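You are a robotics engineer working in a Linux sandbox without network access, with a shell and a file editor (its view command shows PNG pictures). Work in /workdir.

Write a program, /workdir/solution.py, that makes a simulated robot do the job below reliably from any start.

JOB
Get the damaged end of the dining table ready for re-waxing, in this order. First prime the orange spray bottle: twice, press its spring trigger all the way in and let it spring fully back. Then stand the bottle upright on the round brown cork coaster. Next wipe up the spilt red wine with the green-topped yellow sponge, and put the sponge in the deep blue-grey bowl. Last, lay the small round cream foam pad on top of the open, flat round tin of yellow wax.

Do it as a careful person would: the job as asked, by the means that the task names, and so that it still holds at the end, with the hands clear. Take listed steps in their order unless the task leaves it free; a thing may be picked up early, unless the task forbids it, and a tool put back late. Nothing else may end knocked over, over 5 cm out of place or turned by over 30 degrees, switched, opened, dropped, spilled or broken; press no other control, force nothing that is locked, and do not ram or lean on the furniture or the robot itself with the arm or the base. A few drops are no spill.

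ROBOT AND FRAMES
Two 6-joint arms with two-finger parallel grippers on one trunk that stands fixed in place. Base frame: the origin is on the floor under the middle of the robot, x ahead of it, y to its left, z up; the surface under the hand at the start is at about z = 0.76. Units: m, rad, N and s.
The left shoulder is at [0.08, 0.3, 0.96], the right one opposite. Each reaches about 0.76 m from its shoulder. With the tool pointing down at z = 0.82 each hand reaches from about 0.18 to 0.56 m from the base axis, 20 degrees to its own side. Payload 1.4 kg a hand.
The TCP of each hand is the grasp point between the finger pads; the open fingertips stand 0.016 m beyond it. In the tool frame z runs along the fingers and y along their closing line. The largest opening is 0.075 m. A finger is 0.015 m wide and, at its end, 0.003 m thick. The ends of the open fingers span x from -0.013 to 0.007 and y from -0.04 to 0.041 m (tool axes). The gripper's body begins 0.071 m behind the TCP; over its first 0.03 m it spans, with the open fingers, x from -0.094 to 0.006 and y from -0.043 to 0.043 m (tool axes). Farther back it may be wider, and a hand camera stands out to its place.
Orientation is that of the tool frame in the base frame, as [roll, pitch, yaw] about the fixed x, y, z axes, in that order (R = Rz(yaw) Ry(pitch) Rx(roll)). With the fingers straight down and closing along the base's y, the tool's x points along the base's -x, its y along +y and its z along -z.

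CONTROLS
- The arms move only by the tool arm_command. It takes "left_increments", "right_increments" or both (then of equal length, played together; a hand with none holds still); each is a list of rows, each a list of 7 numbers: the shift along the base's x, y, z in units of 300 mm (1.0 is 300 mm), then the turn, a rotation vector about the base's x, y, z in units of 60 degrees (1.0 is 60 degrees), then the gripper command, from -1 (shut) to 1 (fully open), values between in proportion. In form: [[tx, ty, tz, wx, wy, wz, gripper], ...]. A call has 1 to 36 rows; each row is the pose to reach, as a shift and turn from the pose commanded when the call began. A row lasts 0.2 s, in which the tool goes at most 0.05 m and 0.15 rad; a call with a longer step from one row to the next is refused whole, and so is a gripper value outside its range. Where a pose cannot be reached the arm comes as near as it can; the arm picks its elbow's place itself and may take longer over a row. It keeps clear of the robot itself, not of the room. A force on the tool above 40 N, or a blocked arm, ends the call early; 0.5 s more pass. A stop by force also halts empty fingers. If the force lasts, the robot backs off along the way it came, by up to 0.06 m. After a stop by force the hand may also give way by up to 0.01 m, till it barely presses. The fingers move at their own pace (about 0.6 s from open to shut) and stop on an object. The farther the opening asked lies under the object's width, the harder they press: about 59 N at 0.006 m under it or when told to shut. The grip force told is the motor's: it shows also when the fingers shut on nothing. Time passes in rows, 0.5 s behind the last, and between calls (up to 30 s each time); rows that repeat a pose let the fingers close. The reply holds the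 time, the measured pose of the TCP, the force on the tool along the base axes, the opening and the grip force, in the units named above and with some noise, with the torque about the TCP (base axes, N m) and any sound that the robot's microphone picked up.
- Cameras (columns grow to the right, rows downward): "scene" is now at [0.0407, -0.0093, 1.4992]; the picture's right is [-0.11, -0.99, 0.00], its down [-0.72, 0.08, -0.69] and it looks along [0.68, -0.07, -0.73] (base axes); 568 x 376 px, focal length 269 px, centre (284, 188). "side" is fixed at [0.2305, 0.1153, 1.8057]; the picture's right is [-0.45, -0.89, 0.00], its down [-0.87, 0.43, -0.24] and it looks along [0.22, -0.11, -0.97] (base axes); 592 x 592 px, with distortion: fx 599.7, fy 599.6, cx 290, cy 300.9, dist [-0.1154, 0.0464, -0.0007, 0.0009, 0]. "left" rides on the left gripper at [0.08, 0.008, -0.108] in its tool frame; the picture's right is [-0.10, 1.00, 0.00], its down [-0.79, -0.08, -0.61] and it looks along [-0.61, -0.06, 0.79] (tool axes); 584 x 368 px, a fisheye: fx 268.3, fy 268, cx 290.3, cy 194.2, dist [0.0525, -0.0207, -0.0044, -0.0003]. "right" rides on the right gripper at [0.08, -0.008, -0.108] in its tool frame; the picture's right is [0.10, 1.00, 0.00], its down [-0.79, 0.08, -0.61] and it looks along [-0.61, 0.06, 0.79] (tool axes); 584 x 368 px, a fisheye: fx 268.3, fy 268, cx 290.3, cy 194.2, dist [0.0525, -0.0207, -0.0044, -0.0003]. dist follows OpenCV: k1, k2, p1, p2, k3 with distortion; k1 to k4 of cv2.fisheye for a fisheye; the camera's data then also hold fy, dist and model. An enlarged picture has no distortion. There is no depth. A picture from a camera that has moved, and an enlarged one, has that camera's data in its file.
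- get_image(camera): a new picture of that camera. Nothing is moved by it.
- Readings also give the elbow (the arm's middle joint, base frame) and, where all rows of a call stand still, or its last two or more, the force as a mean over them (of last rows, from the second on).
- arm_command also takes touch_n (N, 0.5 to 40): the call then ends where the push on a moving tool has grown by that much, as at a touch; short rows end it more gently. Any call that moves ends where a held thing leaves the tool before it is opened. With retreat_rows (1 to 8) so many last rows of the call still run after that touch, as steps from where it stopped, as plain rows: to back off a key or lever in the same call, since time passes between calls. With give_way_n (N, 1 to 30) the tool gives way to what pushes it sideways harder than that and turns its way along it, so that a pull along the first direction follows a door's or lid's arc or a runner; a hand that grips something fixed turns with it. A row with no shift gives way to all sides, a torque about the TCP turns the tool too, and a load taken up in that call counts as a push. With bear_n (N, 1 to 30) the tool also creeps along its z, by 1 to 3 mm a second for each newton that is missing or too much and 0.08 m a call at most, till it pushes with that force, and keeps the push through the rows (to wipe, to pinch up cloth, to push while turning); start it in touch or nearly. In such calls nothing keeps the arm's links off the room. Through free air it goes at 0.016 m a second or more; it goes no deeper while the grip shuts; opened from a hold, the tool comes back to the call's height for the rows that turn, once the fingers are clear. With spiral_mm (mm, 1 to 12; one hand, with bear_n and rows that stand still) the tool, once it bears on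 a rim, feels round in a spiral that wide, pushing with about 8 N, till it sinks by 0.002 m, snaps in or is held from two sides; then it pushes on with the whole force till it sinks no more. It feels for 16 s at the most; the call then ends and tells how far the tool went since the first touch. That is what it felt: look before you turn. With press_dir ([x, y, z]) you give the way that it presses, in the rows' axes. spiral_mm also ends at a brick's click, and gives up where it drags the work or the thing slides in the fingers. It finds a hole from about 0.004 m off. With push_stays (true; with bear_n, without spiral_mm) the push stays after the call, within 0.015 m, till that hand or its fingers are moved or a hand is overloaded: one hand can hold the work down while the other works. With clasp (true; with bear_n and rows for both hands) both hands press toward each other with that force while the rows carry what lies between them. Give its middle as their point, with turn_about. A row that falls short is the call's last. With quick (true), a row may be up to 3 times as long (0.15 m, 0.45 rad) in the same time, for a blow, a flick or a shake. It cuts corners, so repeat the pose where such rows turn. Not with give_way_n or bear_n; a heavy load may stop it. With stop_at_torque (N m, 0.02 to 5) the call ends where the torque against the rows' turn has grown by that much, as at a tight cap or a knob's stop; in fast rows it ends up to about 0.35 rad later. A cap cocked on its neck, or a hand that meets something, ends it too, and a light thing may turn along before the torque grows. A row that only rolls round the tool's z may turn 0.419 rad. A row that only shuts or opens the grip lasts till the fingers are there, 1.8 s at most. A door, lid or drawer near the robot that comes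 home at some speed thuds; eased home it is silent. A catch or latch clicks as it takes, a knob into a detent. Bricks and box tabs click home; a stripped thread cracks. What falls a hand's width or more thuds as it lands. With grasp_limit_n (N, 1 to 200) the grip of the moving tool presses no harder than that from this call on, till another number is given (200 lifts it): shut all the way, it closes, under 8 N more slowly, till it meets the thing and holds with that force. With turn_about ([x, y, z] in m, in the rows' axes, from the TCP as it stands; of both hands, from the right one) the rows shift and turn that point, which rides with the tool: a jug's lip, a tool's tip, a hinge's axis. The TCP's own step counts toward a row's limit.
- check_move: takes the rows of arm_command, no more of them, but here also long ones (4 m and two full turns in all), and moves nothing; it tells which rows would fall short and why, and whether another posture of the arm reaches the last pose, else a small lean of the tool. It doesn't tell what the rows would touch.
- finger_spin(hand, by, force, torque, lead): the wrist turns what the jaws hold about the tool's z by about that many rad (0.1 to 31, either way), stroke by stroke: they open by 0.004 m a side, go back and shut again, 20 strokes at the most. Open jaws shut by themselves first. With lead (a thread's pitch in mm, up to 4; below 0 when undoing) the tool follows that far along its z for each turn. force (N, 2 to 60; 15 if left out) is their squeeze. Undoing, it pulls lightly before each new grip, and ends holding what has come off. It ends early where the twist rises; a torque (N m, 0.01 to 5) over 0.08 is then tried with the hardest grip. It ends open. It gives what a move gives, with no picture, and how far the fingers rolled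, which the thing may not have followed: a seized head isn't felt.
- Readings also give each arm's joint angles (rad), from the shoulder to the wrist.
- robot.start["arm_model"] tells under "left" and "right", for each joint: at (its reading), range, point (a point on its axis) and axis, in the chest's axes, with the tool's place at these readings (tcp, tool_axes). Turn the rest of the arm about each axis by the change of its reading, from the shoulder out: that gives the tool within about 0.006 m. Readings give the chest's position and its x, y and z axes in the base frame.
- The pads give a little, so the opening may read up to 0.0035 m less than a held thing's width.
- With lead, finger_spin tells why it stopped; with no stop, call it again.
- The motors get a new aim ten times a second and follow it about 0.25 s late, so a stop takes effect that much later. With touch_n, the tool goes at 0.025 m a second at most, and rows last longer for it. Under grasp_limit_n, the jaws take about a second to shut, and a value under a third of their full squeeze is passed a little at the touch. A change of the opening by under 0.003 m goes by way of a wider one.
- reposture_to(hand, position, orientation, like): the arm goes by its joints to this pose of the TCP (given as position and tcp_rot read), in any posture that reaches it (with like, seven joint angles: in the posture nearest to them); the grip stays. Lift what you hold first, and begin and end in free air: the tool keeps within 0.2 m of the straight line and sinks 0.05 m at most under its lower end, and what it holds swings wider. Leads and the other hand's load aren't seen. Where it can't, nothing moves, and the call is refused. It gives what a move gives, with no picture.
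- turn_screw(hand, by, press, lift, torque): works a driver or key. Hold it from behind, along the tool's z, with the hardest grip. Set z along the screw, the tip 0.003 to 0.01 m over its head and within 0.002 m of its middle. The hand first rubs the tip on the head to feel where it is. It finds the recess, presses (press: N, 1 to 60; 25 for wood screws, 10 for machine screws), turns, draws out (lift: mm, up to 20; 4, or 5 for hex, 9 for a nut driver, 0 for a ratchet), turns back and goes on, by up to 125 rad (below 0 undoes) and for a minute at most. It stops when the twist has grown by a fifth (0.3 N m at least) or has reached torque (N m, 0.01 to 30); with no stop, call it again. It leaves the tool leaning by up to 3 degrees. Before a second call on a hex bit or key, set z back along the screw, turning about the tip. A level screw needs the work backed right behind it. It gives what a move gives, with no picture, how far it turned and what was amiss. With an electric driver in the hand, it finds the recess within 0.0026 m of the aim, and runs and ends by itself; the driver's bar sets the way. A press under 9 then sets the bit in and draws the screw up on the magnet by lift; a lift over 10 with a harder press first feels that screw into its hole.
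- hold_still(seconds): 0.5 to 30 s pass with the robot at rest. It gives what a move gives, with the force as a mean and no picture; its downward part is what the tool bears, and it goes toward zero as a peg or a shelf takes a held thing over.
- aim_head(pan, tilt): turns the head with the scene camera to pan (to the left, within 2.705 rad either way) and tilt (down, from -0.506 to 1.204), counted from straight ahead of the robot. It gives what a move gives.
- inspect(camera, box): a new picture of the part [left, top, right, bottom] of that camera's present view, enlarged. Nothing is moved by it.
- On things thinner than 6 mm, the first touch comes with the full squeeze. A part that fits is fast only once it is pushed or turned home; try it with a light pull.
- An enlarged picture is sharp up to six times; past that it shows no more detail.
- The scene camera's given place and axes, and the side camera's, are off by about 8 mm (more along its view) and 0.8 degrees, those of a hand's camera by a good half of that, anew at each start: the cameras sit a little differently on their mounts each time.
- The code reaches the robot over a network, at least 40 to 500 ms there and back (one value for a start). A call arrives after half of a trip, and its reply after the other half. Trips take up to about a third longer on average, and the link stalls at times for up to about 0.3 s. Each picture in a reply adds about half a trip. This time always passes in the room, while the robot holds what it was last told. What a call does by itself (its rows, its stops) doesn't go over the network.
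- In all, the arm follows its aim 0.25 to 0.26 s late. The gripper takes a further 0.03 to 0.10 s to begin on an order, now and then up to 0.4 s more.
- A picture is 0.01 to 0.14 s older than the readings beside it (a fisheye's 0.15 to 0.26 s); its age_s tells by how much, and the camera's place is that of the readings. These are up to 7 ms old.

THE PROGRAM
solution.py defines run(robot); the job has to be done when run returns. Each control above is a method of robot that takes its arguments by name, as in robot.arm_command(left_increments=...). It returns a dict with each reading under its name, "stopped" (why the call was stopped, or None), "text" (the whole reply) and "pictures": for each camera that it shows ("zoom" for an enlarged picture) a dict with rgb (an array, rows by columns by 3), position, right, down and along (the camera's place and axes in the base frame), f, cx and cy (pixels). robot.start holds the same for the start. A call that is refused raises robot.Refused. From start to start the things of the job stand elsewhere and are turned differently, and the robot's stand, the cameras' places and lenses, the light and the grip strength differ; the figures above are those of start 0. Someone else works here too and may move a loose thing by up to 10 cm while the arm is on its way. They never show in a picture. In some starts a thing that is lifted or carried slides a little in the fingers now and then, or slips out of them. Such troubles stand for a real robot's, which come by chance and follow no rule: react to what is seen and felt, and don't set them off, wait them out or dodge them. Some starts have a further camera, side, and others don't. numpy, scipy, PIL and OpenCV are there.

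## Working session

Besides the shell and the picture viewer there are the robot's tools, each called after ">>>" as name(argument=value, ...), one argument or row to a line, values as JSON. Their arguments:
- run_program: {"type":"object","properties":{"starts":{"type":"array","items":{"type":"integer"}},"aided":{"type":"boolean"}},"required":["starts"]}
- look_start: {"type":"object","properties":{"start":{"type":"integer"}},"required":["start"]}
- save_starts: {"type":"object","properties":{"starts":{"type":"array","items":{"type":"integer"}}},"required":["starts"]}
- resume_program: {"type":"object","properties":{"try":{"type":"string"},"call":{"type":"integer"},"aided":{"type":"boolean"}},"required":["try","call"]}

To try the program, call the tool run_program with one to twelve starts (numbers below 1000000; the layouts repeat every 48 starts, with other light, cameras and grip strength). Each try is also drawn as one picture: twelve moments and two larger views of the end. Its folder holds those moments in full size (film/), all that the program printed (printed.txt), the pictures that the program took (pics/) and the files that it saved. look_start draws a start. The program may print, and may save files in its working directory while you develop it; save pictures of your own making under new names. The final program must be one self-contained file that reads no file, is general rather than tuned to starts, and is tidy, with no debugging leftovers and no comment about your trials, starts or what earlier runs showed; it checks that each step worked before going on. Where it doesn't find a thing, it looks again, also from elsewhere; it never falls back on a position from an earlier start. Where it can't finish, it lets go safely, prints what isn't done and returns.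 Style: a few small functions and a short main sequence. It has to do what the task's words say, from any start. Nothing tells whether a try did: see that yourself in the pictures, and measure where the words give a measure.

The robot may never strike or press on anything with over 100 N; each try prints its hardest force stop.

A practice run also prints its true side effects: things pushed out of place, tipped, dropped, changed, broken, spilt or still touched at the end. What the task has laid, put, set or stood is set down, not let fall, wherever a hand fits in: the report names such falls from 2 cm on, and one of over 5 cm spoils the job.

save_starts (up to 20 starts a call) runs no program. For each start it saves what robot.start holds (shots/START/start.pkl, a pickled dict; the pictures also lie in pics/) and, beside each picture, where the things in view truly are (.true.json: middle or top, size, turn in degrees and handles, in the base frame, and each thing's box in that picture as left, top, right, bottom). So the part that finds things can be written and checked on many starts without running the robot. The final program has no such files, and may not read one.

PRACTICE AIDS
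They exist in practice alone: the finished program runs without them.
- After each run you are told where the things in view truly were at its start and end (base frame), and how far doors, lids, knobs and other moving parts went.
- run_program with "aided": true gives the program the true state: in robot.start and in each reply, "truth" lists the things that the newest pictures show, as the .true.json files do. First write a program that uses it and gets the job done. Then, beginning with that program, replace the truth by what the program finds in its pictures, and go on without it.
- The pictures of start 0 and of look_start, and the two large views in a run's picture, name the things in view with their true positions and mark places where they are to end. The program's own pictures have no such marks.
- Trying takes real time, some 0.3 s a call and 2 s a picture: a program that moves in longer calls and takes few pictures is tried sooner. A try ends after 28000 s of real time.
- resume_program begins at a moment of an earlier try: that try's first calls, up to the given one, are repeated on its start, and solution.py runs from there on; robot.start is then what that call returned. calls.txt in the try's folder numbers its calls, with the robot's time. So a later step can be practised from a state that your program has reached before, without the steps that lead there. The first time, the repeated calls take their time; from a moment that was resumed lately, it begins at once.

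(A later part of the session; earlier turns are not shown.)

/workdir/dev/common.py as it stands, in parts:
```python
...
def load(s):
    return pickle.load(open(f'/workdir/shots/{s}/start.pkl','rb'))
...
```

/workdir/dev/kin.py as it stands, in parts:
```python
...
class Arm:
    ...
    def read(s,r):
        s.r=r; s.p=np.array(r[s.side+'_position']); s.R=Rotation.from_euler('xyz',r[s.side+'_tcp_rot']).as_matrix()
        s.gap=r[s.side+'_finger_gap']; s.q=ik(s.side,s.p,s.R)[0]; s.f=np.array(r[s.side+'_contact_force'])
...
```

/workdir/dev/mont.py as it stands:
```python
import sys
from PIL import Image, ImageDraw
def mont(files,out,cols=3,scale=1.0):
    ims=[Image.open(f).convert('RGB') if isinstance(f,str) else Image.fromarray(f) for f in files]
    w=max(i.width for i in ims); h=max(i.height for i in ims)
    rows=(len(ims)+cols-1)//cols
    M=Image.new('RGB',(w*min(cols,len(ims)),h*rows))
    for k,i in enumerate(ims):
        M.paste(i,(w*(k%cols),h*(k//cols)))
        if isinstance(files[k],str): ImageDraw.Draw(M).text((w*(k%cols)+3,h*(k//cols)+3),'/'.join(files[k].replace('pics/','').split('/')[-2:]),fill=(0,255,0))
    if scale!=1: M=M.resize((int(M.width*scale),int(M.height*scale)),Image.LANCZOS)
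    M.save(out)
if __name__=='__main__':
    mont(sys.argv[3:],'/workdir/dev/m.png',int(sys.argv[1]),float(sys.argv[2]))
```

View /workdir/dev/m.png

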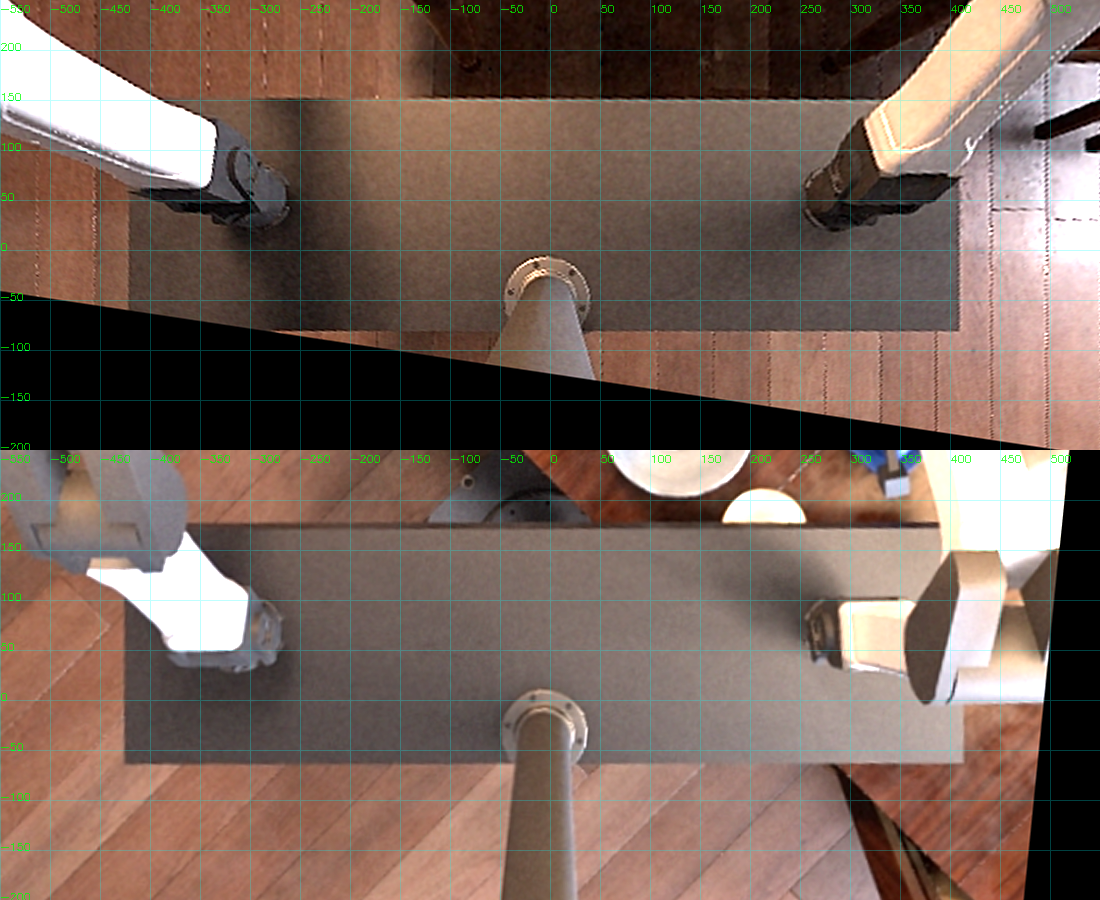

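>>> run_program(
  starts=[2,7,34,40],
  aided=true,
)

```text
start 2: the program ran to its end; ended at 22 s after 28 calls; force stops 0; side effects: sponge was laid on the spill, not wiped over it; picture: runs/006_start2/film.png
truly, at the start (base frame, m): small spray bottle trigger middle [0.411, 0.255, 0.94], turned to -0.0 degrees (shut 0.0, open 20.0); small spray bottle middle [0.4, 0.226, 0.872], turned -111.0 degrees; coaster top [0.61, 0.32, 0.766], turned 20.0 degrees; sponge middle [0.434, -0.006, 0.776]; slop bowl middle [0.416, -0.178, 0.803], turned 82.0 degrees; round foam wax pad middle [0.616, -0.054, 0.772]; furniture wax tin middle [0.564, 0.146, 0.771], turned 61.0 degrees; wax tin lid middle [0.43, -0.37, 0.764], turned 180.0 degrees; coaster middle [0.61, 0.32, 0.763], turned 20.0 degrees; pepper mill middle [0.595, -0.17, 0.85], turned -180.0 degrees; butter dish lid middle [0.615, -0.35, 0.796], turned -90.0 degrees; butter dish middle [0.615, -0.35, 0.768], turned -90.0 degrees; salt shaker middle [0.655, -0.19, 0.804], turned -180.0 degrees; water jug middle [0.81, 0.31, 0.865], turned 20.0 degrees; candle remote middle [0.75, -0.33, 0.764], turned -180.0 degrees; soup spoon middle [0.74, -0.09, 0.769], turned -88.0 degrees
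truly, at the end (base frame, m): small spray bottle trigger middle [0.411, 0.255, 0.94], turned to -0.0 degrees (shut 0.0, open 20.0); small spray bottle middle [0.4, 0.226, 0.872], turned -111.0 degrees; coaster top [0.61, 0.32, 0.766], turned 20.0 degrees; sponge middle [0.434, -0.006, 0.776]; slop bowl middle [0.416, -0.178, 0.803], turned 82.0 degrees; round foam wax pad middle [0.616, -0.054, 0.772]; furniture wax tin middle [0.564, 0.146, 0.771], turned 61.0 degrees; wax tin lid middle [0.43, -0.37, 0.764], turned 180.0 degrees; pepper mill middle [0.595, -0.17, 0.85], turned -180.0 degrees; butter dish lid middle [0.615, -0.35, 0.796], turned -90.0 degrees; coaster middle [0.61, 0.32, 0.763], turned 20.0 degrees
truly, parts that move: small spray bottle trigger turns from 0 (shut) to 20 (open) degrees: -0 at the start, -0 to -0 on the way, -0 at the end
left t 1.9 n 6 p [0.4998 0.3024 1.1002] err [ 2.1  0.7 -4.5] [-0.1  0.6  0.1] F [ 4.4 -1.1  2.1] gap 0.0749 0.0  
left t 3.9 n 6 p [0.3009 0.3005 1.0756] err [-4.   0.5  4.3] [ 0.1 -0.4  0.1] F [0.3 1.6 2.7] gap 0.0749 0.1  
left t 5.4 n 1 p [0.3004 0.301  1.0747] err [-0.5  0.5 -0.9] [ 0.  -0.3 -0. ] F [-1.8 -0.3  0.6] gap 0.0 38.5  
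left t 6.6 n 1 p [0.3003 0.3002 1.0748] err [-0.1 -0.8  0.1] [ 0.1 -0.  -0. ] F [1.1 1.1 0.7] gap 0.0402 0.1  
right t 8.5 n 5 p [ 0.415  -0.2994  1.0566] err [-0.9  0.  -5.2] [0.1 0.6 0.2] F [-1.8  0.2 -3. ] gap 0.0749 0.1  
right t 10.7 n 6 p [ 0.305  -0.301   1.0792] err [ 0.1 -1.   7.9] [-0.3 -0.4 -0.1] F [1.7 4.1 4.1] gap 0.0749 0.1  
right t 12.2 n 1 p [ 0.305  -0.3002  1.079 ] err [ 0.   0.8 -0.2] [0.2 0.  0. ] F [ 1.7 -1.6  2. ] gap 0.0 38.0  
right t 13.6 n 1 p [ 0.305  -0.3003  1.0789] err [ 0.  -0.1 -0.1] [0. 0. 0.] F [0.6 0.  2.4] gap 0.0402 0.0

start 7: the program ran to its end; ended at 27 s after 28 calls; force stops 0; side effects: sponge was laid on the spill, not wiped over it; picture: runs/006_start7/film.png
truly, at the start (base frame, m): small spray bottle trigger middle [0.426, 0.258, 0.94], turned to -0.0 degrees (shut 0.0, open 20.0); small spray bottle middle [0.43, 0.227, 0.872], turned -83.0 degrees; coaster top [0.672, 0.25, 0.766], turned -84.0 degrees; sponge middle [0.577, -0.042, 0.776]; slop bowl middle [0.422, -0.25, 0.803], turned 11.0 degrees; round foam wax pad middle [0.699, -0.093, 0.772]; furniture wax tin middle [0.694, 0.009, 0.771], turned -180.0 degrees; wax tin lid middle [0.48, -0.42, 0.764], turned 180.0 degrees; pepper mill middle [0.645, -0.22, 0.85], turned -180.0 degrees; butter dish lid middle [0.665, -0.4, 0.796], turned -90.0 degrees; butter dish middle [0.665, -0.4, 0.768], turned -90.0 degrees; salt shaker middle [0.705, -0.24, 0.804], turned -180.0 degrees; coaster middle [0.672, 0.25, 0.763], turned -84.0 degrees; remote off button middle [0.8, -0.358, 0.77], slid to -0.0 (shut 0.0, open 0.002); remote dim button middle [0.8, -0.381, 0.77], slid to -0.0 (shut 0.0, open 0.002); candle remote middle [0.8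, -0.38, 0.764], turned -180.0 degrees
truly, at the end (base frame, m): small spray bottle trigger middle [0.426, 0.258, 0.94], turned to -0.0 degrees (shut 0.0, open 20.0); small spray bottle middle [0.43, 0.227, 0.872], turned -83.0 degrees; coaster top [0.672, 0.25, 0.766], turned -84.0 degrees; sponge middle [0.577, -0.042, 0.776]; slop bowl middle [0.422, -0.25, 0.803], turned 11.0 degrees; round foam wax pad middle [0.699, -0.093, 0.772]; furniture wax tin middle [0.694, 0.009, 0.771], turned -180.0 degrees; wax tin lid middle [0.48, -0.42, 0.764], turned 180.0 degrees; pepper mill middle [0.645, -0.22, 0.85], turned -180.0 degrees
truly, parts that move: small spray bottle trigger turns from 0 (shut) to 20 (open) degrees: -0 at the start, -0 to -0 on the way, -0 at the end; remote off button slides from 0 (shut) to 2 (open) mm: -0 at the start, -0 to -0 on the way, -0 at the end; remote dim button slides from 0 (shut) to 2 (open) mm: -0 at the start, -0 to -0 on the way, -0 at the end; remote on button slides from 0 (shut) to 2 (open) mm: -0 at the start, -0 to -0 on the way, -0 at the end
left t 1.5 n 4 p [0.3351 0.297  1.0172] err [-2.2 -0.7 -6.6] [-0.1  1.  -0.1] F [-1.   0.1 -3.6] gap 0.075 0.1  
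left t 3.9 n 6 p [0.3069 0.3001 1.0772] err [2.  0.1 5.9] [ 0.1 -0.5  0. ] F [ 1.  -1.   4.6] gap 0.075 0.1  
left t 5.7 n 1 p [0.3069 0.2994 1.0763] err [ 0.  -0.7 -0.9] [ 0.  -0.2 -0.1] F [-1.1  1.1 -1.2] gap 0.0 42.2  
left t 7.3 n 1 p [0.3069 0.2995 1.0764] err [0.  0.1 0.1] [0. 0. 0.] F [0.  0.6 0.1] gap 0.04 0.0  
right t 9.5 n 5 p [ 0.4123 -0.3018  1.0584] err [-4.8  0.6 -4.7] [ 0.   0.9 -0.2] F [-0.4  0.2 -3. ] gap 0.075 0.0  
right t 11.9 n 6 p [ 0.3104 -0.2993  1.0778] err [5.5 0.7 6.5] [ 0.1 -0.5 -0.1] F [ 0.5 -2.   3.6] gap 0.075 0.1  
right t 13.8 n 1 p [ 0.3103 -0.2991  1.0765] err [-0.1  0.2 -1.3] [-0.  -0.4 -0.1] F [ 0.1 -0.7  1. ] gap 0.0 38.5  
right t 15.6 n 1 p [ 0.3103 -0.2993  1.0765] err [ 0.  -0.2  0. ] [0. 0. 0.] F [-0.6 -0.2 -0.1] gap 0.04 0.1

start 34: the program ran to its end; ended at 21 s after 28 calls; force stops 0; side effects: sponge was laid on the spill, not wiped over it; picture: runs/006_start34/film.png
truly, at the start (base frame, m): small spray bottle middle [0.557, 0.276, 0.872], turned -127.0 degrees; coaster top [0.729, 0.093, 0.766], turned -59.0 degrees; sponge middle [0.359, 0.024, 0.776]; slop bowl middle [0.274, -0.141, 0.803], turned -52.0 degrees; round foam wax pad middle [0.478, -0.14, 0.772]; furniture wax tin middle [0.573, -0.013, 0.771], turned 13.0 degrees; butter dish lid middle [0.293, -0.364, 0.796], turned -135.0 degrees; pepper mill middle [0.407, -0.223, 0.85], turned 135.0 degrees; butter dish middle [0.293, -0.364, 0.768], turned -135.0 degrees; salt shaker middle [0.435, -0.279, 0.804], turned 135.0 degrees; wax tin lid middle [0.148, -0.247, 0.764], turned 135.0 degrees; remote off button middle [0.418, -0.43, 0.77], slid to -0.0 (shut 0.0, open 0.002); remote dim button middle [0.402, -0.446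, 0.77], slid to -0.0 (shut 0.0, open 0.002); candle remote middle [0.403, -0.445, 0.764], turned 135.0 degrees; remote on button middle [0.386, -0.462, 0.77], slid to -0.0 (shut 0.0, open 0.002); soup spoon middle [0.566, -0.269, 0.769], turned -133.0 degrees
truly, at the end (base frame, m): small spray bottle trigger middle [0.575, 0.3, 0.94], turned to -0.0 degrees (shut 0.0, open 20.0); small spray bottle middle [0.557, 0.276, 0.872], turned -127.0 degrees; coaster top [0.729, 0.093, 0.766], turned -59.0 degrees; sponge middle [0.359, 0.024, 0.776]; slop bowl middle [0.274, -0.141, 0.803], turned -52.0 degrees; round foam wax pad middle [0.478, -0.14, 0.772]; furniture wax tin middle [0.573, -0.013, 0.771], turned 13.0 degrees; pepper mill middle [0.407, -0.223, 0.85], turned 135.0 degrees; butter dish lid middle [0.293, -0.364, 0.796], turned -135.0 degrees; salt shaker middle [0.435, -0.279, 0.804], turned 135.0 degrees; butter dish middle [0.293, -0.364, 0.768], turned -135.0 degrees; goblet middle [0.495, -0.523, 0.873], turned 135.0 degrees; remote off button middle [0.418, -0.43, 0.77], slid to -0.0 (shut 0.0, open 0.002); wax tin lid middle [0.148, -0.247, 0.764], turned 135.0 degrees; remote dim button middle [0.402, -0.446, 0.77], slid to -0.0 (shut 0.0, open 0.002); remote on button middle [0.386, -0.462, 0.77], slid to -0.0 (shut 0.0, open 0.002)
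truly, parts that move: remote off button slides from 0 (shut) to 2 (open) mm: -0 at the start, -0 to -0 on the way, -0 at the end; remote dim button slides from 0 (shut) to 2 (open) mm: -0 at the start, -0 to -0 on the way, -0 at the end; remote on button slides from 0 (shut) to 2 (open) mm: -0 at the start, -0 to -0 on the way, -0 at the end; small spray bottle trigger turns from 0 (shut) to 20 (open) degrees: -0 at the start, -0 to -0 on the way, -0 at the end
left t 1.7 n 5 p [0.4153 0.3034 1.0606] err [-1.8  0.4 -4.9] [-0.1  1.2 -0.1] F [-0.5 -1.  -3.3] gap 0.075 0.0  
left t 3.6 n 6 p [0.305  0.3007 1.0764] err [0.1 0.7 5.1] [-0.1 -0.8  0.1] F [-0.5 -1.4  4.3] gap 0.075 0.0  
left t 5.0 n 1 p [0.3056 0.3005 1.0756] err [ 0.6 -0.2 -0.8] [ 0.  -0.1 -0. ] F [-1.2 -0.8  0.9] gap 0.0 46.1  
left t 6.1 n 1 p [0.3055 0.3004 1.0756] err [-0.1 -0.1  0. ] [ 0.  -0.  -0.1] F [ 1.4 -0.7 -0.6] gap 0.0399 0.0  
right t 7.6 n 4 p [ 0.3354 -0.2992  1.0199] err [-2.2  0.4 -3.7] [0.2 0.7 0.1] F [-1.9  0.8 -3.3] gap 0.075 0.1  
right t 9.7 n 6 p [ 0.3066 -0.3004  1.0752] err [ 1.7 -0.4  3.9] [-0.1 -0.6 -0. ] F [ 0.2 -2.8  2.8] gap 0.075 0.1  
right t 11.4 n 1 p [ 0.3066 -0.3008  1.0752] err [ 0.  -0.4  0. ] [-0.1 -0.  -0.2] F [ 0.  -0.5  0.9] gap 0.0 46.4  
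right t 12.5 n 1 p [ 0.3066 -0.3007  1.0751] err [ 0.   0.1 -0.1] [0. 0. 0.] F [-0.3 -0.5  0.2] gap 0.0399 0.1

start 40: the program ran to its end; ended at 34 s after 28 calls; force stops 0; side effects: sponge was laid on the spill, not wiped over it; picture: runs/006_start40/film.png
truly, at the start (base frame, m): small spray bottle trigger middle [0.363, -0.207, 0.94], turned to -0.0 degrees (shut 0.0, open 20.0); small spray bottle middle [0.347, -0.181, 0.872], turned 120.0 degrees; coaster top [0.519, -0.314, 0.766], turned 157.0 degrees; sponge middle [0.291, -0.44, 0.776]; slop bowl middle [0.075, -0.519, 0.803], turned 128.0 degrees; round foam wax pad middle [0.4, -0.527, 0.772]; furniture wax tin middle [0.44, -0.419, 0.771], turned 144.0 degrees; coaster middle [0.519, -0.314, 0.763], turned 157.0 degrees; water jug middle [0.721, -0.424, 0.865], turned -25.0 degrees; pepper mill middle [0.23, -0.612, 0.85], turned 135.0 degrees; soup spoon middle [0.389, -0.658, 0.769], turned -133.0 degrees; salt shaker middle [0.258, -0.668, 0.804], turned 135.0 degrees; soup spoon middle [0.431, -0.7, 0.769], turned -135.0 degrees
truly, at the end (base frame, m): small spray bottle trigger middle [0.363, -0.207, 0.94], turned to -0.0 degrees (shut 0.0, open 20.0); small spray bottle middle [0.347, -0.181, 0.872], turned 120.0 degrees; coaster top [0.519, -0.314, 0.766], turned 157.0 degrees; sponge middle [0.291, -0.44, 0.776]; slop bowl middle [0.075, -0.519, 0.803], turned 128.0 degrees; round foam wax pad middle [0.4, -0.527, 0.772]; furniture wax tin middle [0.44, -0.419, 0.771], turned 144.0 degrees; coaster middle [0.519, -0.314, 0.763], turned 157.0 degrees; pepper mill middle [0.23, -0.612, 0.85], turned 135.0 degrees
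truly, parts that move: small spray bottle trigger turns from 0 (shut) to 20 (open) degrees: -0 at the start, -0 to -0 on the way, -0 at the end
left t 1.9 n 5 p [0.4146 0.3014 1.0572] err [-1.3  0.9 -5.5] [-0.1  0.4  0.2] F [-1.2 -1.  -3. ] gap 0.075 0.0  
left t 4.7 n 6 p [0.3067 0.2982 1.0776] err [ 1.8 -1.8  6.3] [ 0.1 -0.1 -0.2] F [0.4 0.8 3.5] gap 0.075 0.0  
left t 7.0 n 1 p [0.3063 0.298  1.0758] err [-0.4 -0.2 -1.8] [ 0.1 -0.1  0.3] F [-1.2  1.   1.1] gap 0.0 42.6  
left t 9.2 n 1 p [0.3064 0.2984 1.0756] err [ 0.1  0.4 -0.2] [-0.   0.1  0. ] F [-1.8 -1.7  0.2] gap 0.04 0.1  
right t 12.2 n 5 p [ 0.4146 -0.2991  1.0561] err [ 0.8  1.3 -4.4] [0.1 0.3 0.2] F [-1.5 -0.9 -2.6] gap 0.075 0.0  
right t 15.0 n 6 p [ 0.3029 -0.3003  1.0782] err [-2.  -0.3  6.9] [ 0.1 -0.3 -0.1] F [ 0.3 -1.1  2.4] gap 0.075 0.1  
right t 17.3 n 1 p [ 0.302  -0.3005  1.0757] err [-0.9 -0.2 -2.5] [-0.  -0.1  0.1] F [-0.8  0.6  0.7] gap 0.0 44.4  
right t 19.3 n 1 p [ 0.302  -0.3005  1.0755] err [ 0.   0.  -0.2] [ 0.   0.1 -0. ] F [-1.   0.   0.5] gap 0.04 0.1
```

```bash
cd /workdir; python3 dev/mont.py 4 0.8 $(ls runs/006_start{2,7,34,40}/pics/*zoom.png); cp dev/m.png dev/m0.png;  python3 dev/mont.py 4 0.7 $(ls runs/006_start{2,34}/pics/*{left,right}.png | grep -v 000_)
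```

```text
(no output)
```

View /workdir/dev/m0.png

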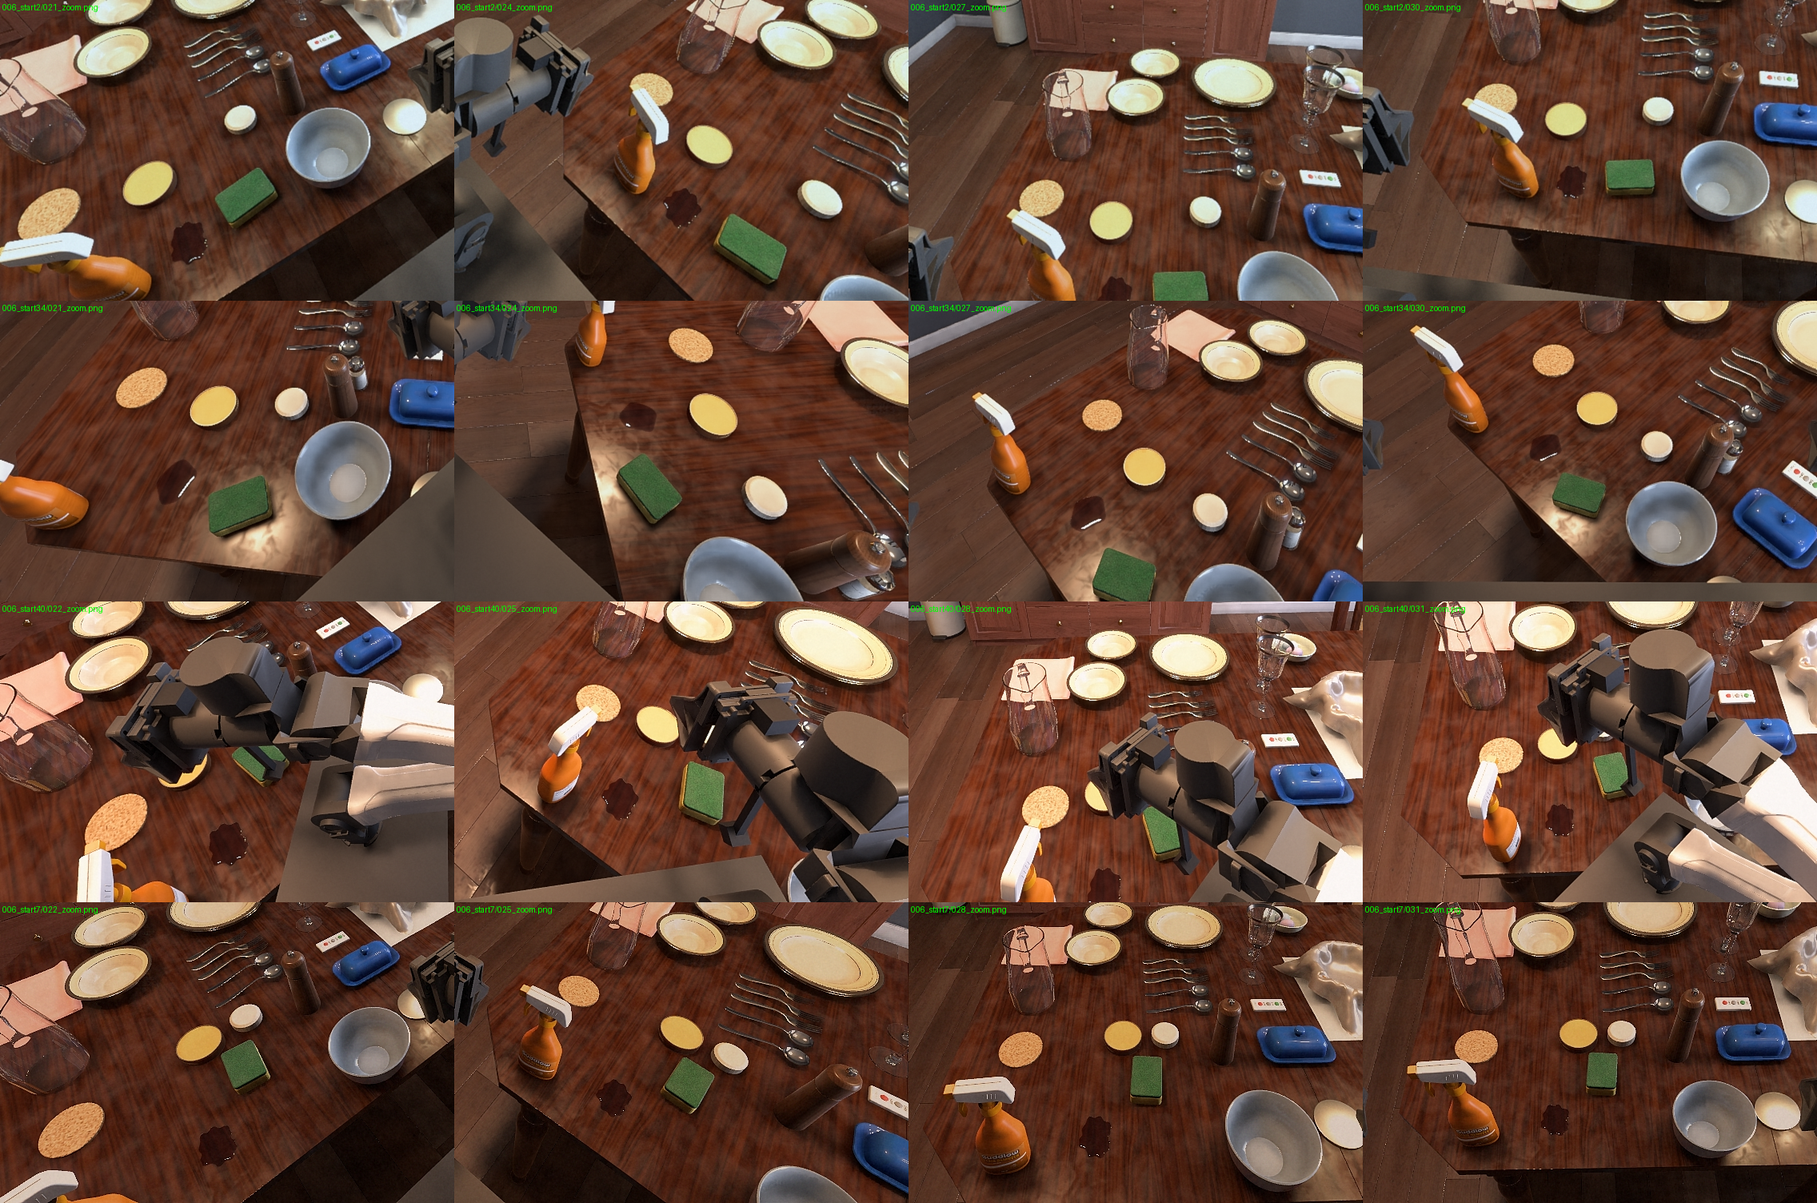

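View /workdir/dev/m.png

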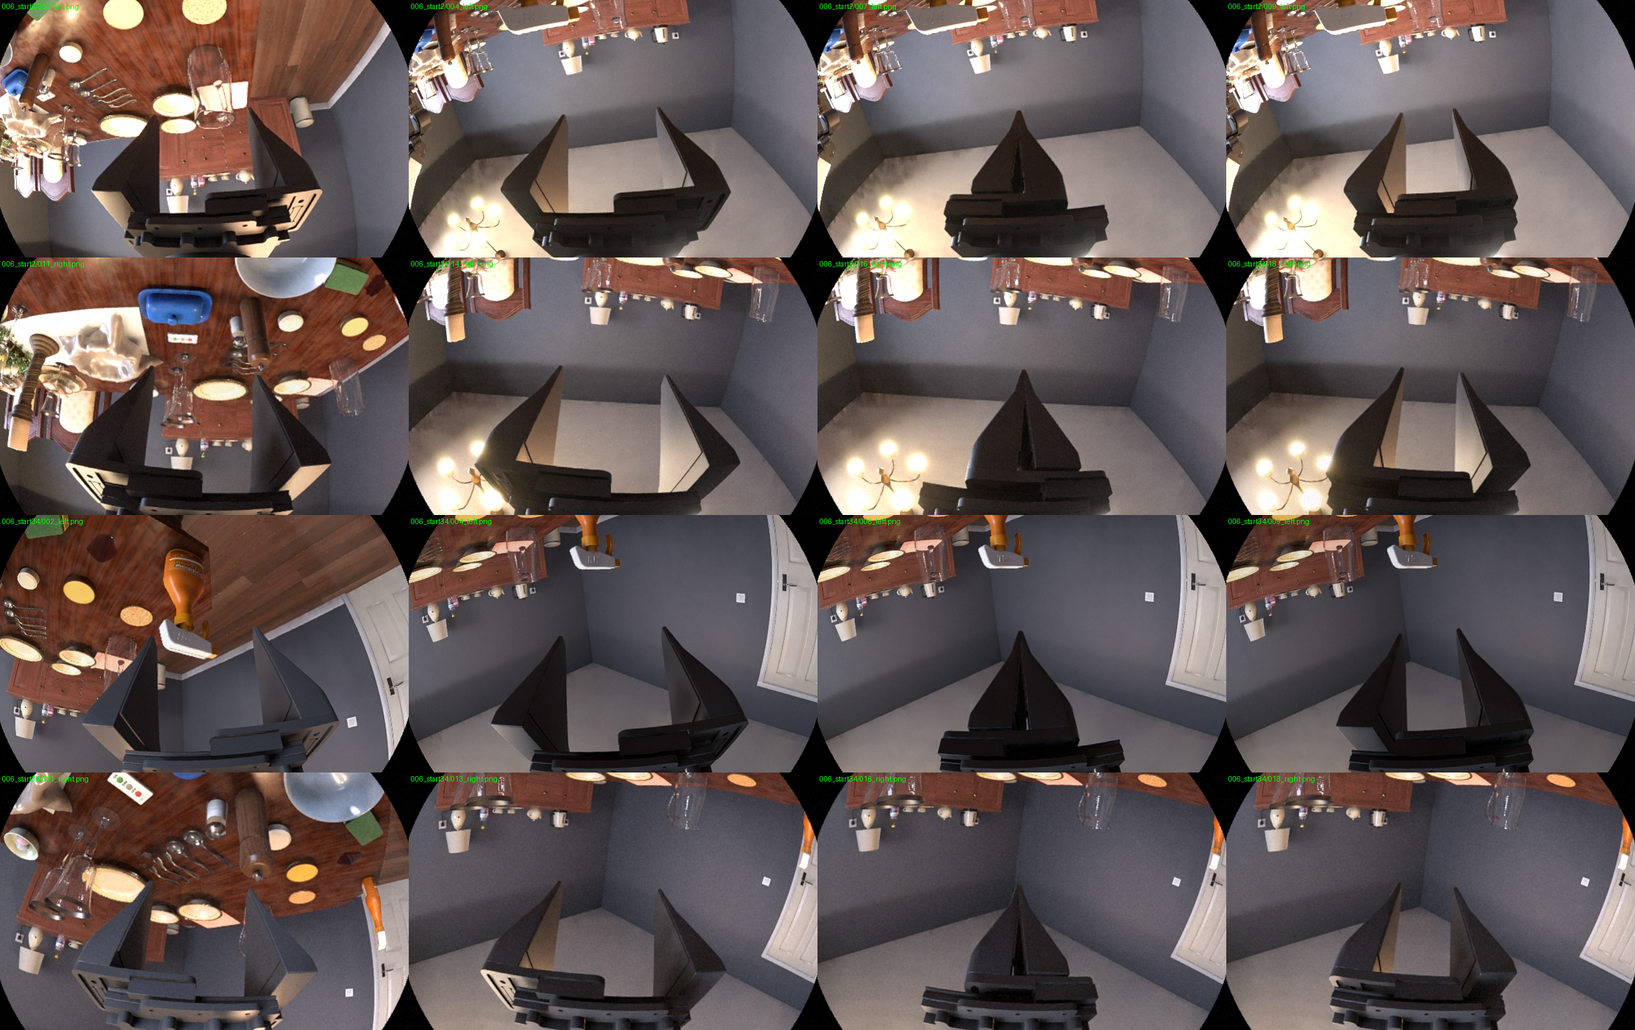

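```bash
cd /workdir/dev; mkdir -p src; cat > src/a_geom.py <<'E'
"""Ready the table's end for waxing: prime and park the spray bottle, wipe up the wine, lay the pad on the wax."""
import itertools

import cv2
import numpy as np
from scipy import ndimage
from scipy.optimize import least_squares
from scipy.spatial import cKDTree
from scipy.spatial.transform import Rotation

TABLE = 0.76
OPEN = 0.075


class Trouble(Exception):
    """A step did not work out; it may be tried again."""


# ---------------------------------------------------------------- poses (4 x 4 matrices, or stacks of them)

def pose(place=(0, 0, 0), axes=np.eye(3)):
    T = np.zeros(np.broadcast_shapes(np.shape(place)[:-1], np.shape(axes)[:-2]) + (4, 4))
    T[..., :3, :3], T[..., :3, 3], T[..., 3, 3] = axes, place, 1
    return T


def shift(x=0.0, y=0.0, z=0.0):
    return pose(np.stack(np.broadcast_arrays(x, y, z), -1))


def turn(axis, angle):
    return pose(axes=Rotation.from_rotvec(np.multiply.outer(angle, np.eye(3)["xyz".index(axis)])).as_matrix())


def nudge(six):
    return pose(six[:3], cv2.Rodrigues(np.array(six[3:], float))[0])


def carry(T, points):
    return np.asarray(points) @ T[:3, :3].T + T[:3, 3]


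def between(A, B):
    """Shift and rotation vector, in base axes, that lead from pose A to pose B."""
    spin = Rotation.from_matrix(B[..., :3, :3] @ np.swapaxes(A[..., :3, :3], -1, -2))
    return B[..., :3, 3] - A[..., :3, 3], spin.as_rotvec()


def length(vectors):
    return np.linalg.norm(vectors, axis=-1)


inverse = np.linalg.inv


E
cat > src/c_view.py <<'E'
# ---------------------------------------------------------------- pictures

class View:
    """A picture and its camera; mount is the measured correction of the camera's given pose."""

    def __init__(self, picture, mount=np.eye(4)):
        self.rgb = picture["rgb"]
        self.given = pose(picture["position"], np.stack([picture[k] for k in ("right", "down", "along")], 1))
        self.pose = self.given @ mount
        self.focal = np.array([picture["f"], picture.get("fy", picture["f"])])
        self.centre = np.array([picture["cx"], picture["cy"]]) - 0.5
        self.fisheye = np.r_[picture["dist"][::-1], 1] if picture.get("model") == "fisheye" else None

    def pixels(self, points):
        local = (np.asarray(points) - self.pose[:3, 3]) @ self.pose[:3, :3]
        if self.fisheye is None:
            return self.centre + self.focal * local[..., :2] / np.maximum(local[..., 2:], 0.01)
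        off = length(local[..., :2])[..., None] + 1e-9
        angle = np.minimum(np.arctan2(off, local[..., 2:]), 1.5)
        return self.centre + self.focal * local[..., :2] / off * angle * np.polyval(self.fisheye, angle ** 2)

    def rays(self, pixels):
        """Directions, in the camera's axes, of pixels of an undistorted picture."""
        flat = (np.asarray(pixels) - self.centre) / self.focal
        return np.concatenate([flat, np.ones_like(flat[..., :1])], -1)

    def colours(self, points):
        return sample(self.rgb, self.pixels(points))


def sample(image, pixels):
    return cv2.remap(image, pixels.astype(np.float32), None, cv2.INTER_LINEAR)


def on_level(camera, rays, z=TABLE):
    rays = rays @ camera[:3, :3].T
    return camera[:3, 3] + rays * (z - camera[2, 3]) / rays[..., 2:]


def level_grid(middle, half, step, z=TABLE):
    """Points of a level square, laid out as a picture from above with the robot at its lower edge."""
    steps = np.arange(half, -half, -step)
    return np.stack(np.broadcast_arrays(middle[0] + steps[:, None], middle[1] + steps, z), -1)


E
cat > lib.py <<'E'
import glob, pickle, sys
for f in sorted(glob.glob('/workdir/dev/src/*.py')): exec(compile(open(f).read(),f,'exec'))
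from mont import mont
np.set_printoptions(precision=3,suppress=True,linewidth=180)
def log(run): return pickle.load(open(glob.glob(f'/workdir/runs/{run}/log.pkl')[0],'rb'))
def truths(L):
    T={}
    for _,r in L:
        for t in r.get('truth',[]):
            if 'centre' in t: T.setdefault(t['name'],t)
    return T
E
cat > t.py <<'E'
from lib import *
import time
def calibrate_head(views, middle):
    grid = level_grid(middle, 0.5, 0.002)
    sift = cv2.SIFT_create(contrastThreshold=0.004, edgeThreshold=12)
    marks = []
    for view in views:
        grey = cv2.cvtColor(view.colours(grid), cv2.COLOR_RGB2GRAY)
        keys, looks = sift.detectAndCompute(np.uint8(16 * np.sqrt(grey)), cv2.erode(np.uint8(grey > 0), np.ones((21, 21))))
        spots = grid[0, 0] - 0.002 * np.array([(k.pt[1], k.pt[0], 0) for k in keys])
        marks.append((view, spots, looks))
    pairs = []
    for (a, spots_a, looks_a), (b, spots_b, looks_b) in itertools.combinations(marks, 2):
        i, j = np.array([(m.queryIdx, m.trainIdx) for m in cv2.BFMatcher(crossCheck=True).match(looks_a, looks_b)]).T
        near = length(spots_a[i] - spots_b[j]) < 0.07
        pairs.append((a.given, a.rays(a.pixels(spots_a[i[near]])), b.given, b.rays(b.pixels(spots_b[j[near]]))))
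    print([len(p[1]) for p in pairs])
    def misfit(six):
        out = [six / [0.008, 0.008, 0.012, 0.014, 0.014, 0.014] * 0.001]
        for A, rays_a, B, rays_b in pairs:
            gap = on_level(A @ nudge(six), rays_a) - on_level(B @ nudge(six), rays_b)
            base = A[:2, 3] - B[:2, 3]
            out.append((gap[:, :2] @ [[base[0], -base[1]], [base[1], base[0]]]).ravel() / length(base))
        return np.concatenate(out)
    six = np.zeros(6)
    for scale in (0.01, 0.002, 0.0006):
        six = least_squares(misfit, six, loss="cauchy", f_scale=scale).x
    print(six[:3]*1000,np.degrees(six[3:]),np.median(abs(misfit(six))))
    return nudge(six)
for s in (2,7,34,40):
    L=log(f'006_start{s}'); T=truths(L)
    pics=[r['pictures']['zoom'] for t,r in L if t=='zoom']
    mid=(np.array(T['sponge']['centre'])+T['furniture wax tin']['centre'])/2
    t0=time.time(); M=calibrate_head([View(p) for p in pics],mid); print(time.time()-t0)
    for m in (np.eye(4),M):
        out=[]
        for p in pics:
            v=View(p,m)
            for n,z in (('furniture wax tin',0.780),('coaster',0.766)):
                g=level_grid(T[n]['centre'],0.09,0.001,z); h=cv2.cvtColor(v.colours(g),cv2.COLOR_RGB2HSV)
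                k=(h[...,0]>9)&(h[...,0]<35)&(h[...,1]>60)&(h[...,2]>120)
                lab,_=ndimage.label(ndimage.binary_opening(ndimage.binary_fill_holes(k),iterations=3)); k=lab==lab[90,90]
                out.append(np.round((g[k].mean(0)-T[n]['centre'])[:2]*1000,1))
        print(*out)
E
python3 t.py
```

```text
[534, 731, 871, 632, 797, 876]
[-1.767  5.827 17.252] [ 0.273 -0.822  0.104] 0.000833842605786655
1.1945974826812744
[-4.4 -3.8] [-3.5 -5.1] [ 16.6 -17.8] [-5.5  4.8] [ -3.2 -13.8] [ -3. -14.] [ 10.2 -11. ] [ 19.9 -14.8]
[1.6 0.5] [ 2.1 -1.6] [1.7 0.4] [9.7 0. ] [1.8 0.4] [ 1.  -0.9] [1.5 0.3] [11.8 -5.4]
[559, 728, 695, 725, 706, 813]
[-2.369  1.796 10.312] [ 0.414  0.371 -0.316] 0.0010919372569360608
1.3562500476837158
[ 3.6 11. ] [ 4.2 14.7] [-9.2 -4.5] [-10.5  -4.4] [-10.1   5.2] [-10.7   6. ] [-1.8  1.5] [-1.1  3.5]
[ 0.4 -0.5] [-0.8 -1.3] [ 0.6 -0.7] [-1.2 -1.2] [ 0.9 -0.4] [-0.7 -1.3] [ 0.3 -0.4] [-1.2 -1.3]
[812, 1006, 1110, 954, 997, 1266]
[ 0.222 -2.349  2.787] [-0.326  0.155  0.329] 0.0005854497349403414
1.1477973461151123Traceback (most recent call last):
  File "/workdir/dev/t.py", line 40, in <module>
    g=level_grid(T[n]['centre'],0.09,0.001,z); h=cv2.cvtColor(v.colours(g),cv2.COLOR_RGB2HSV)
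                 ~^^^
KeyError: 'coaster'
```

```bash
cd /workdir/dev; python3 - <<'E'
s=open('t.py').read()
body=s[s.index('def calibrate_head'):s.index('for s in (2,7')]
body='\n'.join(l for l in body.split('\n') if 'print(' not in l)
open('src/d_calib.py','w').write(body)
E
cat > t.py <<'E'
from lib import *
import time
def relief(views, middle):
    ground = level_grid(middle, 0.66, 0.003)
    eye = np.mean([v.pose[:3, 3] for v in views], 0)
    heights = np.r_[-0.76,-0.5,-0.3,-0.2,-0.1,-0.05,np.arange(-0.02, 0.32, 0.01)]
    blur=lambda a,s: cv2.GaussianBlur(a,(0,0),s)
    scores = []
    for h in heights:
        points = ground + (eye - ground) * h / (eye[2] - TABLE)
        ims = [np.sqrt(v.colours(points).astype(np.float32)) for v in views]
        seen=[cv2.erode(np.uint8(i.sum(2)>0),np.ones((9,9)))[...,None] for i in ims]
        ims = [(blur(i,0.6) - blur(i, 2.5))*s for i,s in zip(ims,seen)]
        num=den=0
        for (a,sa),(b,sb) in itertools.combinations(zip(ims,seen),2):
            num=num+(2*a*b).sum(2); den=den+((a*a+b*b)*sa*sb).sum(2)
        scores.append(blur(num,2.0)/(blur(den,2.0)+0.05))
    scores=np.array(scores)
    best=scores.argmax(0); top=scores.max(0); flat=scores[heights<0.015].max(0)
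    h=heights[best]
    sure=(top>0.6)&((1-top)<0.6*(1-flat))&(h<0.305)
    sure=ndimage.binary_opening(sure,iterations=1)
    pts=ground + (eye - ground) * h[...,None] / (eye[2] - TABLE)
    return pts[sure],h,sure,ground
ims=[]
for s in (2,7,34):
    L=log(f'006_start{s}'); T=truths(L)
    pics=[r['pictures']['zoom'] for t,r in L if t=='zoom']
    mid=(np.array(T['sponge']['centre'])+T['furniture wax tin']['centre'])/2
    M=calibrate_head([View(p) for p in pics],mid)
    W=[View(r['pictures']['scene'],M) for t,r in L if t=='wide']
    M2=calibrate_head([View(r['pictures']['scene']) for t,r in L if t=='wide'],mid); print(between(M,M2))
    t0=time.time(); pts,h,sure,g=relief(W,mid); print(time.time()-t0)
    im=W[3].colours(g); ims.append(im)
    c=cv2.applyColorMap(np.uint8(np.clip(h/0.3,0,1)*255),cv2.COLORMAP_JET)[...,::-1]
    ims.append(np.where(sure[...,None],c,im//2))
    top=im//2
    for p in pts[np.argsort(pts[:,2])]:
        i,j=np.round((g[0,0]-p)[:2]/0.003).astype(int)
        if 0<=i<440 and 0<=j<440: top[i,j]=cv2.applyColorMap(np.uint8([[min(1,(p[2]-TABLE)/0.3)*255]]),cv2.COLORMAP_JET)[0,0,::-1]
    ims.append(top)
mont(ims,'m.png',3,1.1)
E
python3 t.py
```

```text
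(array([-0.,  0.,  0.]), array([-0.,  0.,  0.]))
4.114065408706665
(array([-0.,  0.,  0.]), array([0., 0., 0.]))
4.150696277618408
(array([ 0.,  0., -0.]), array([-0., -0., -0.]))
4.060566663742065
```

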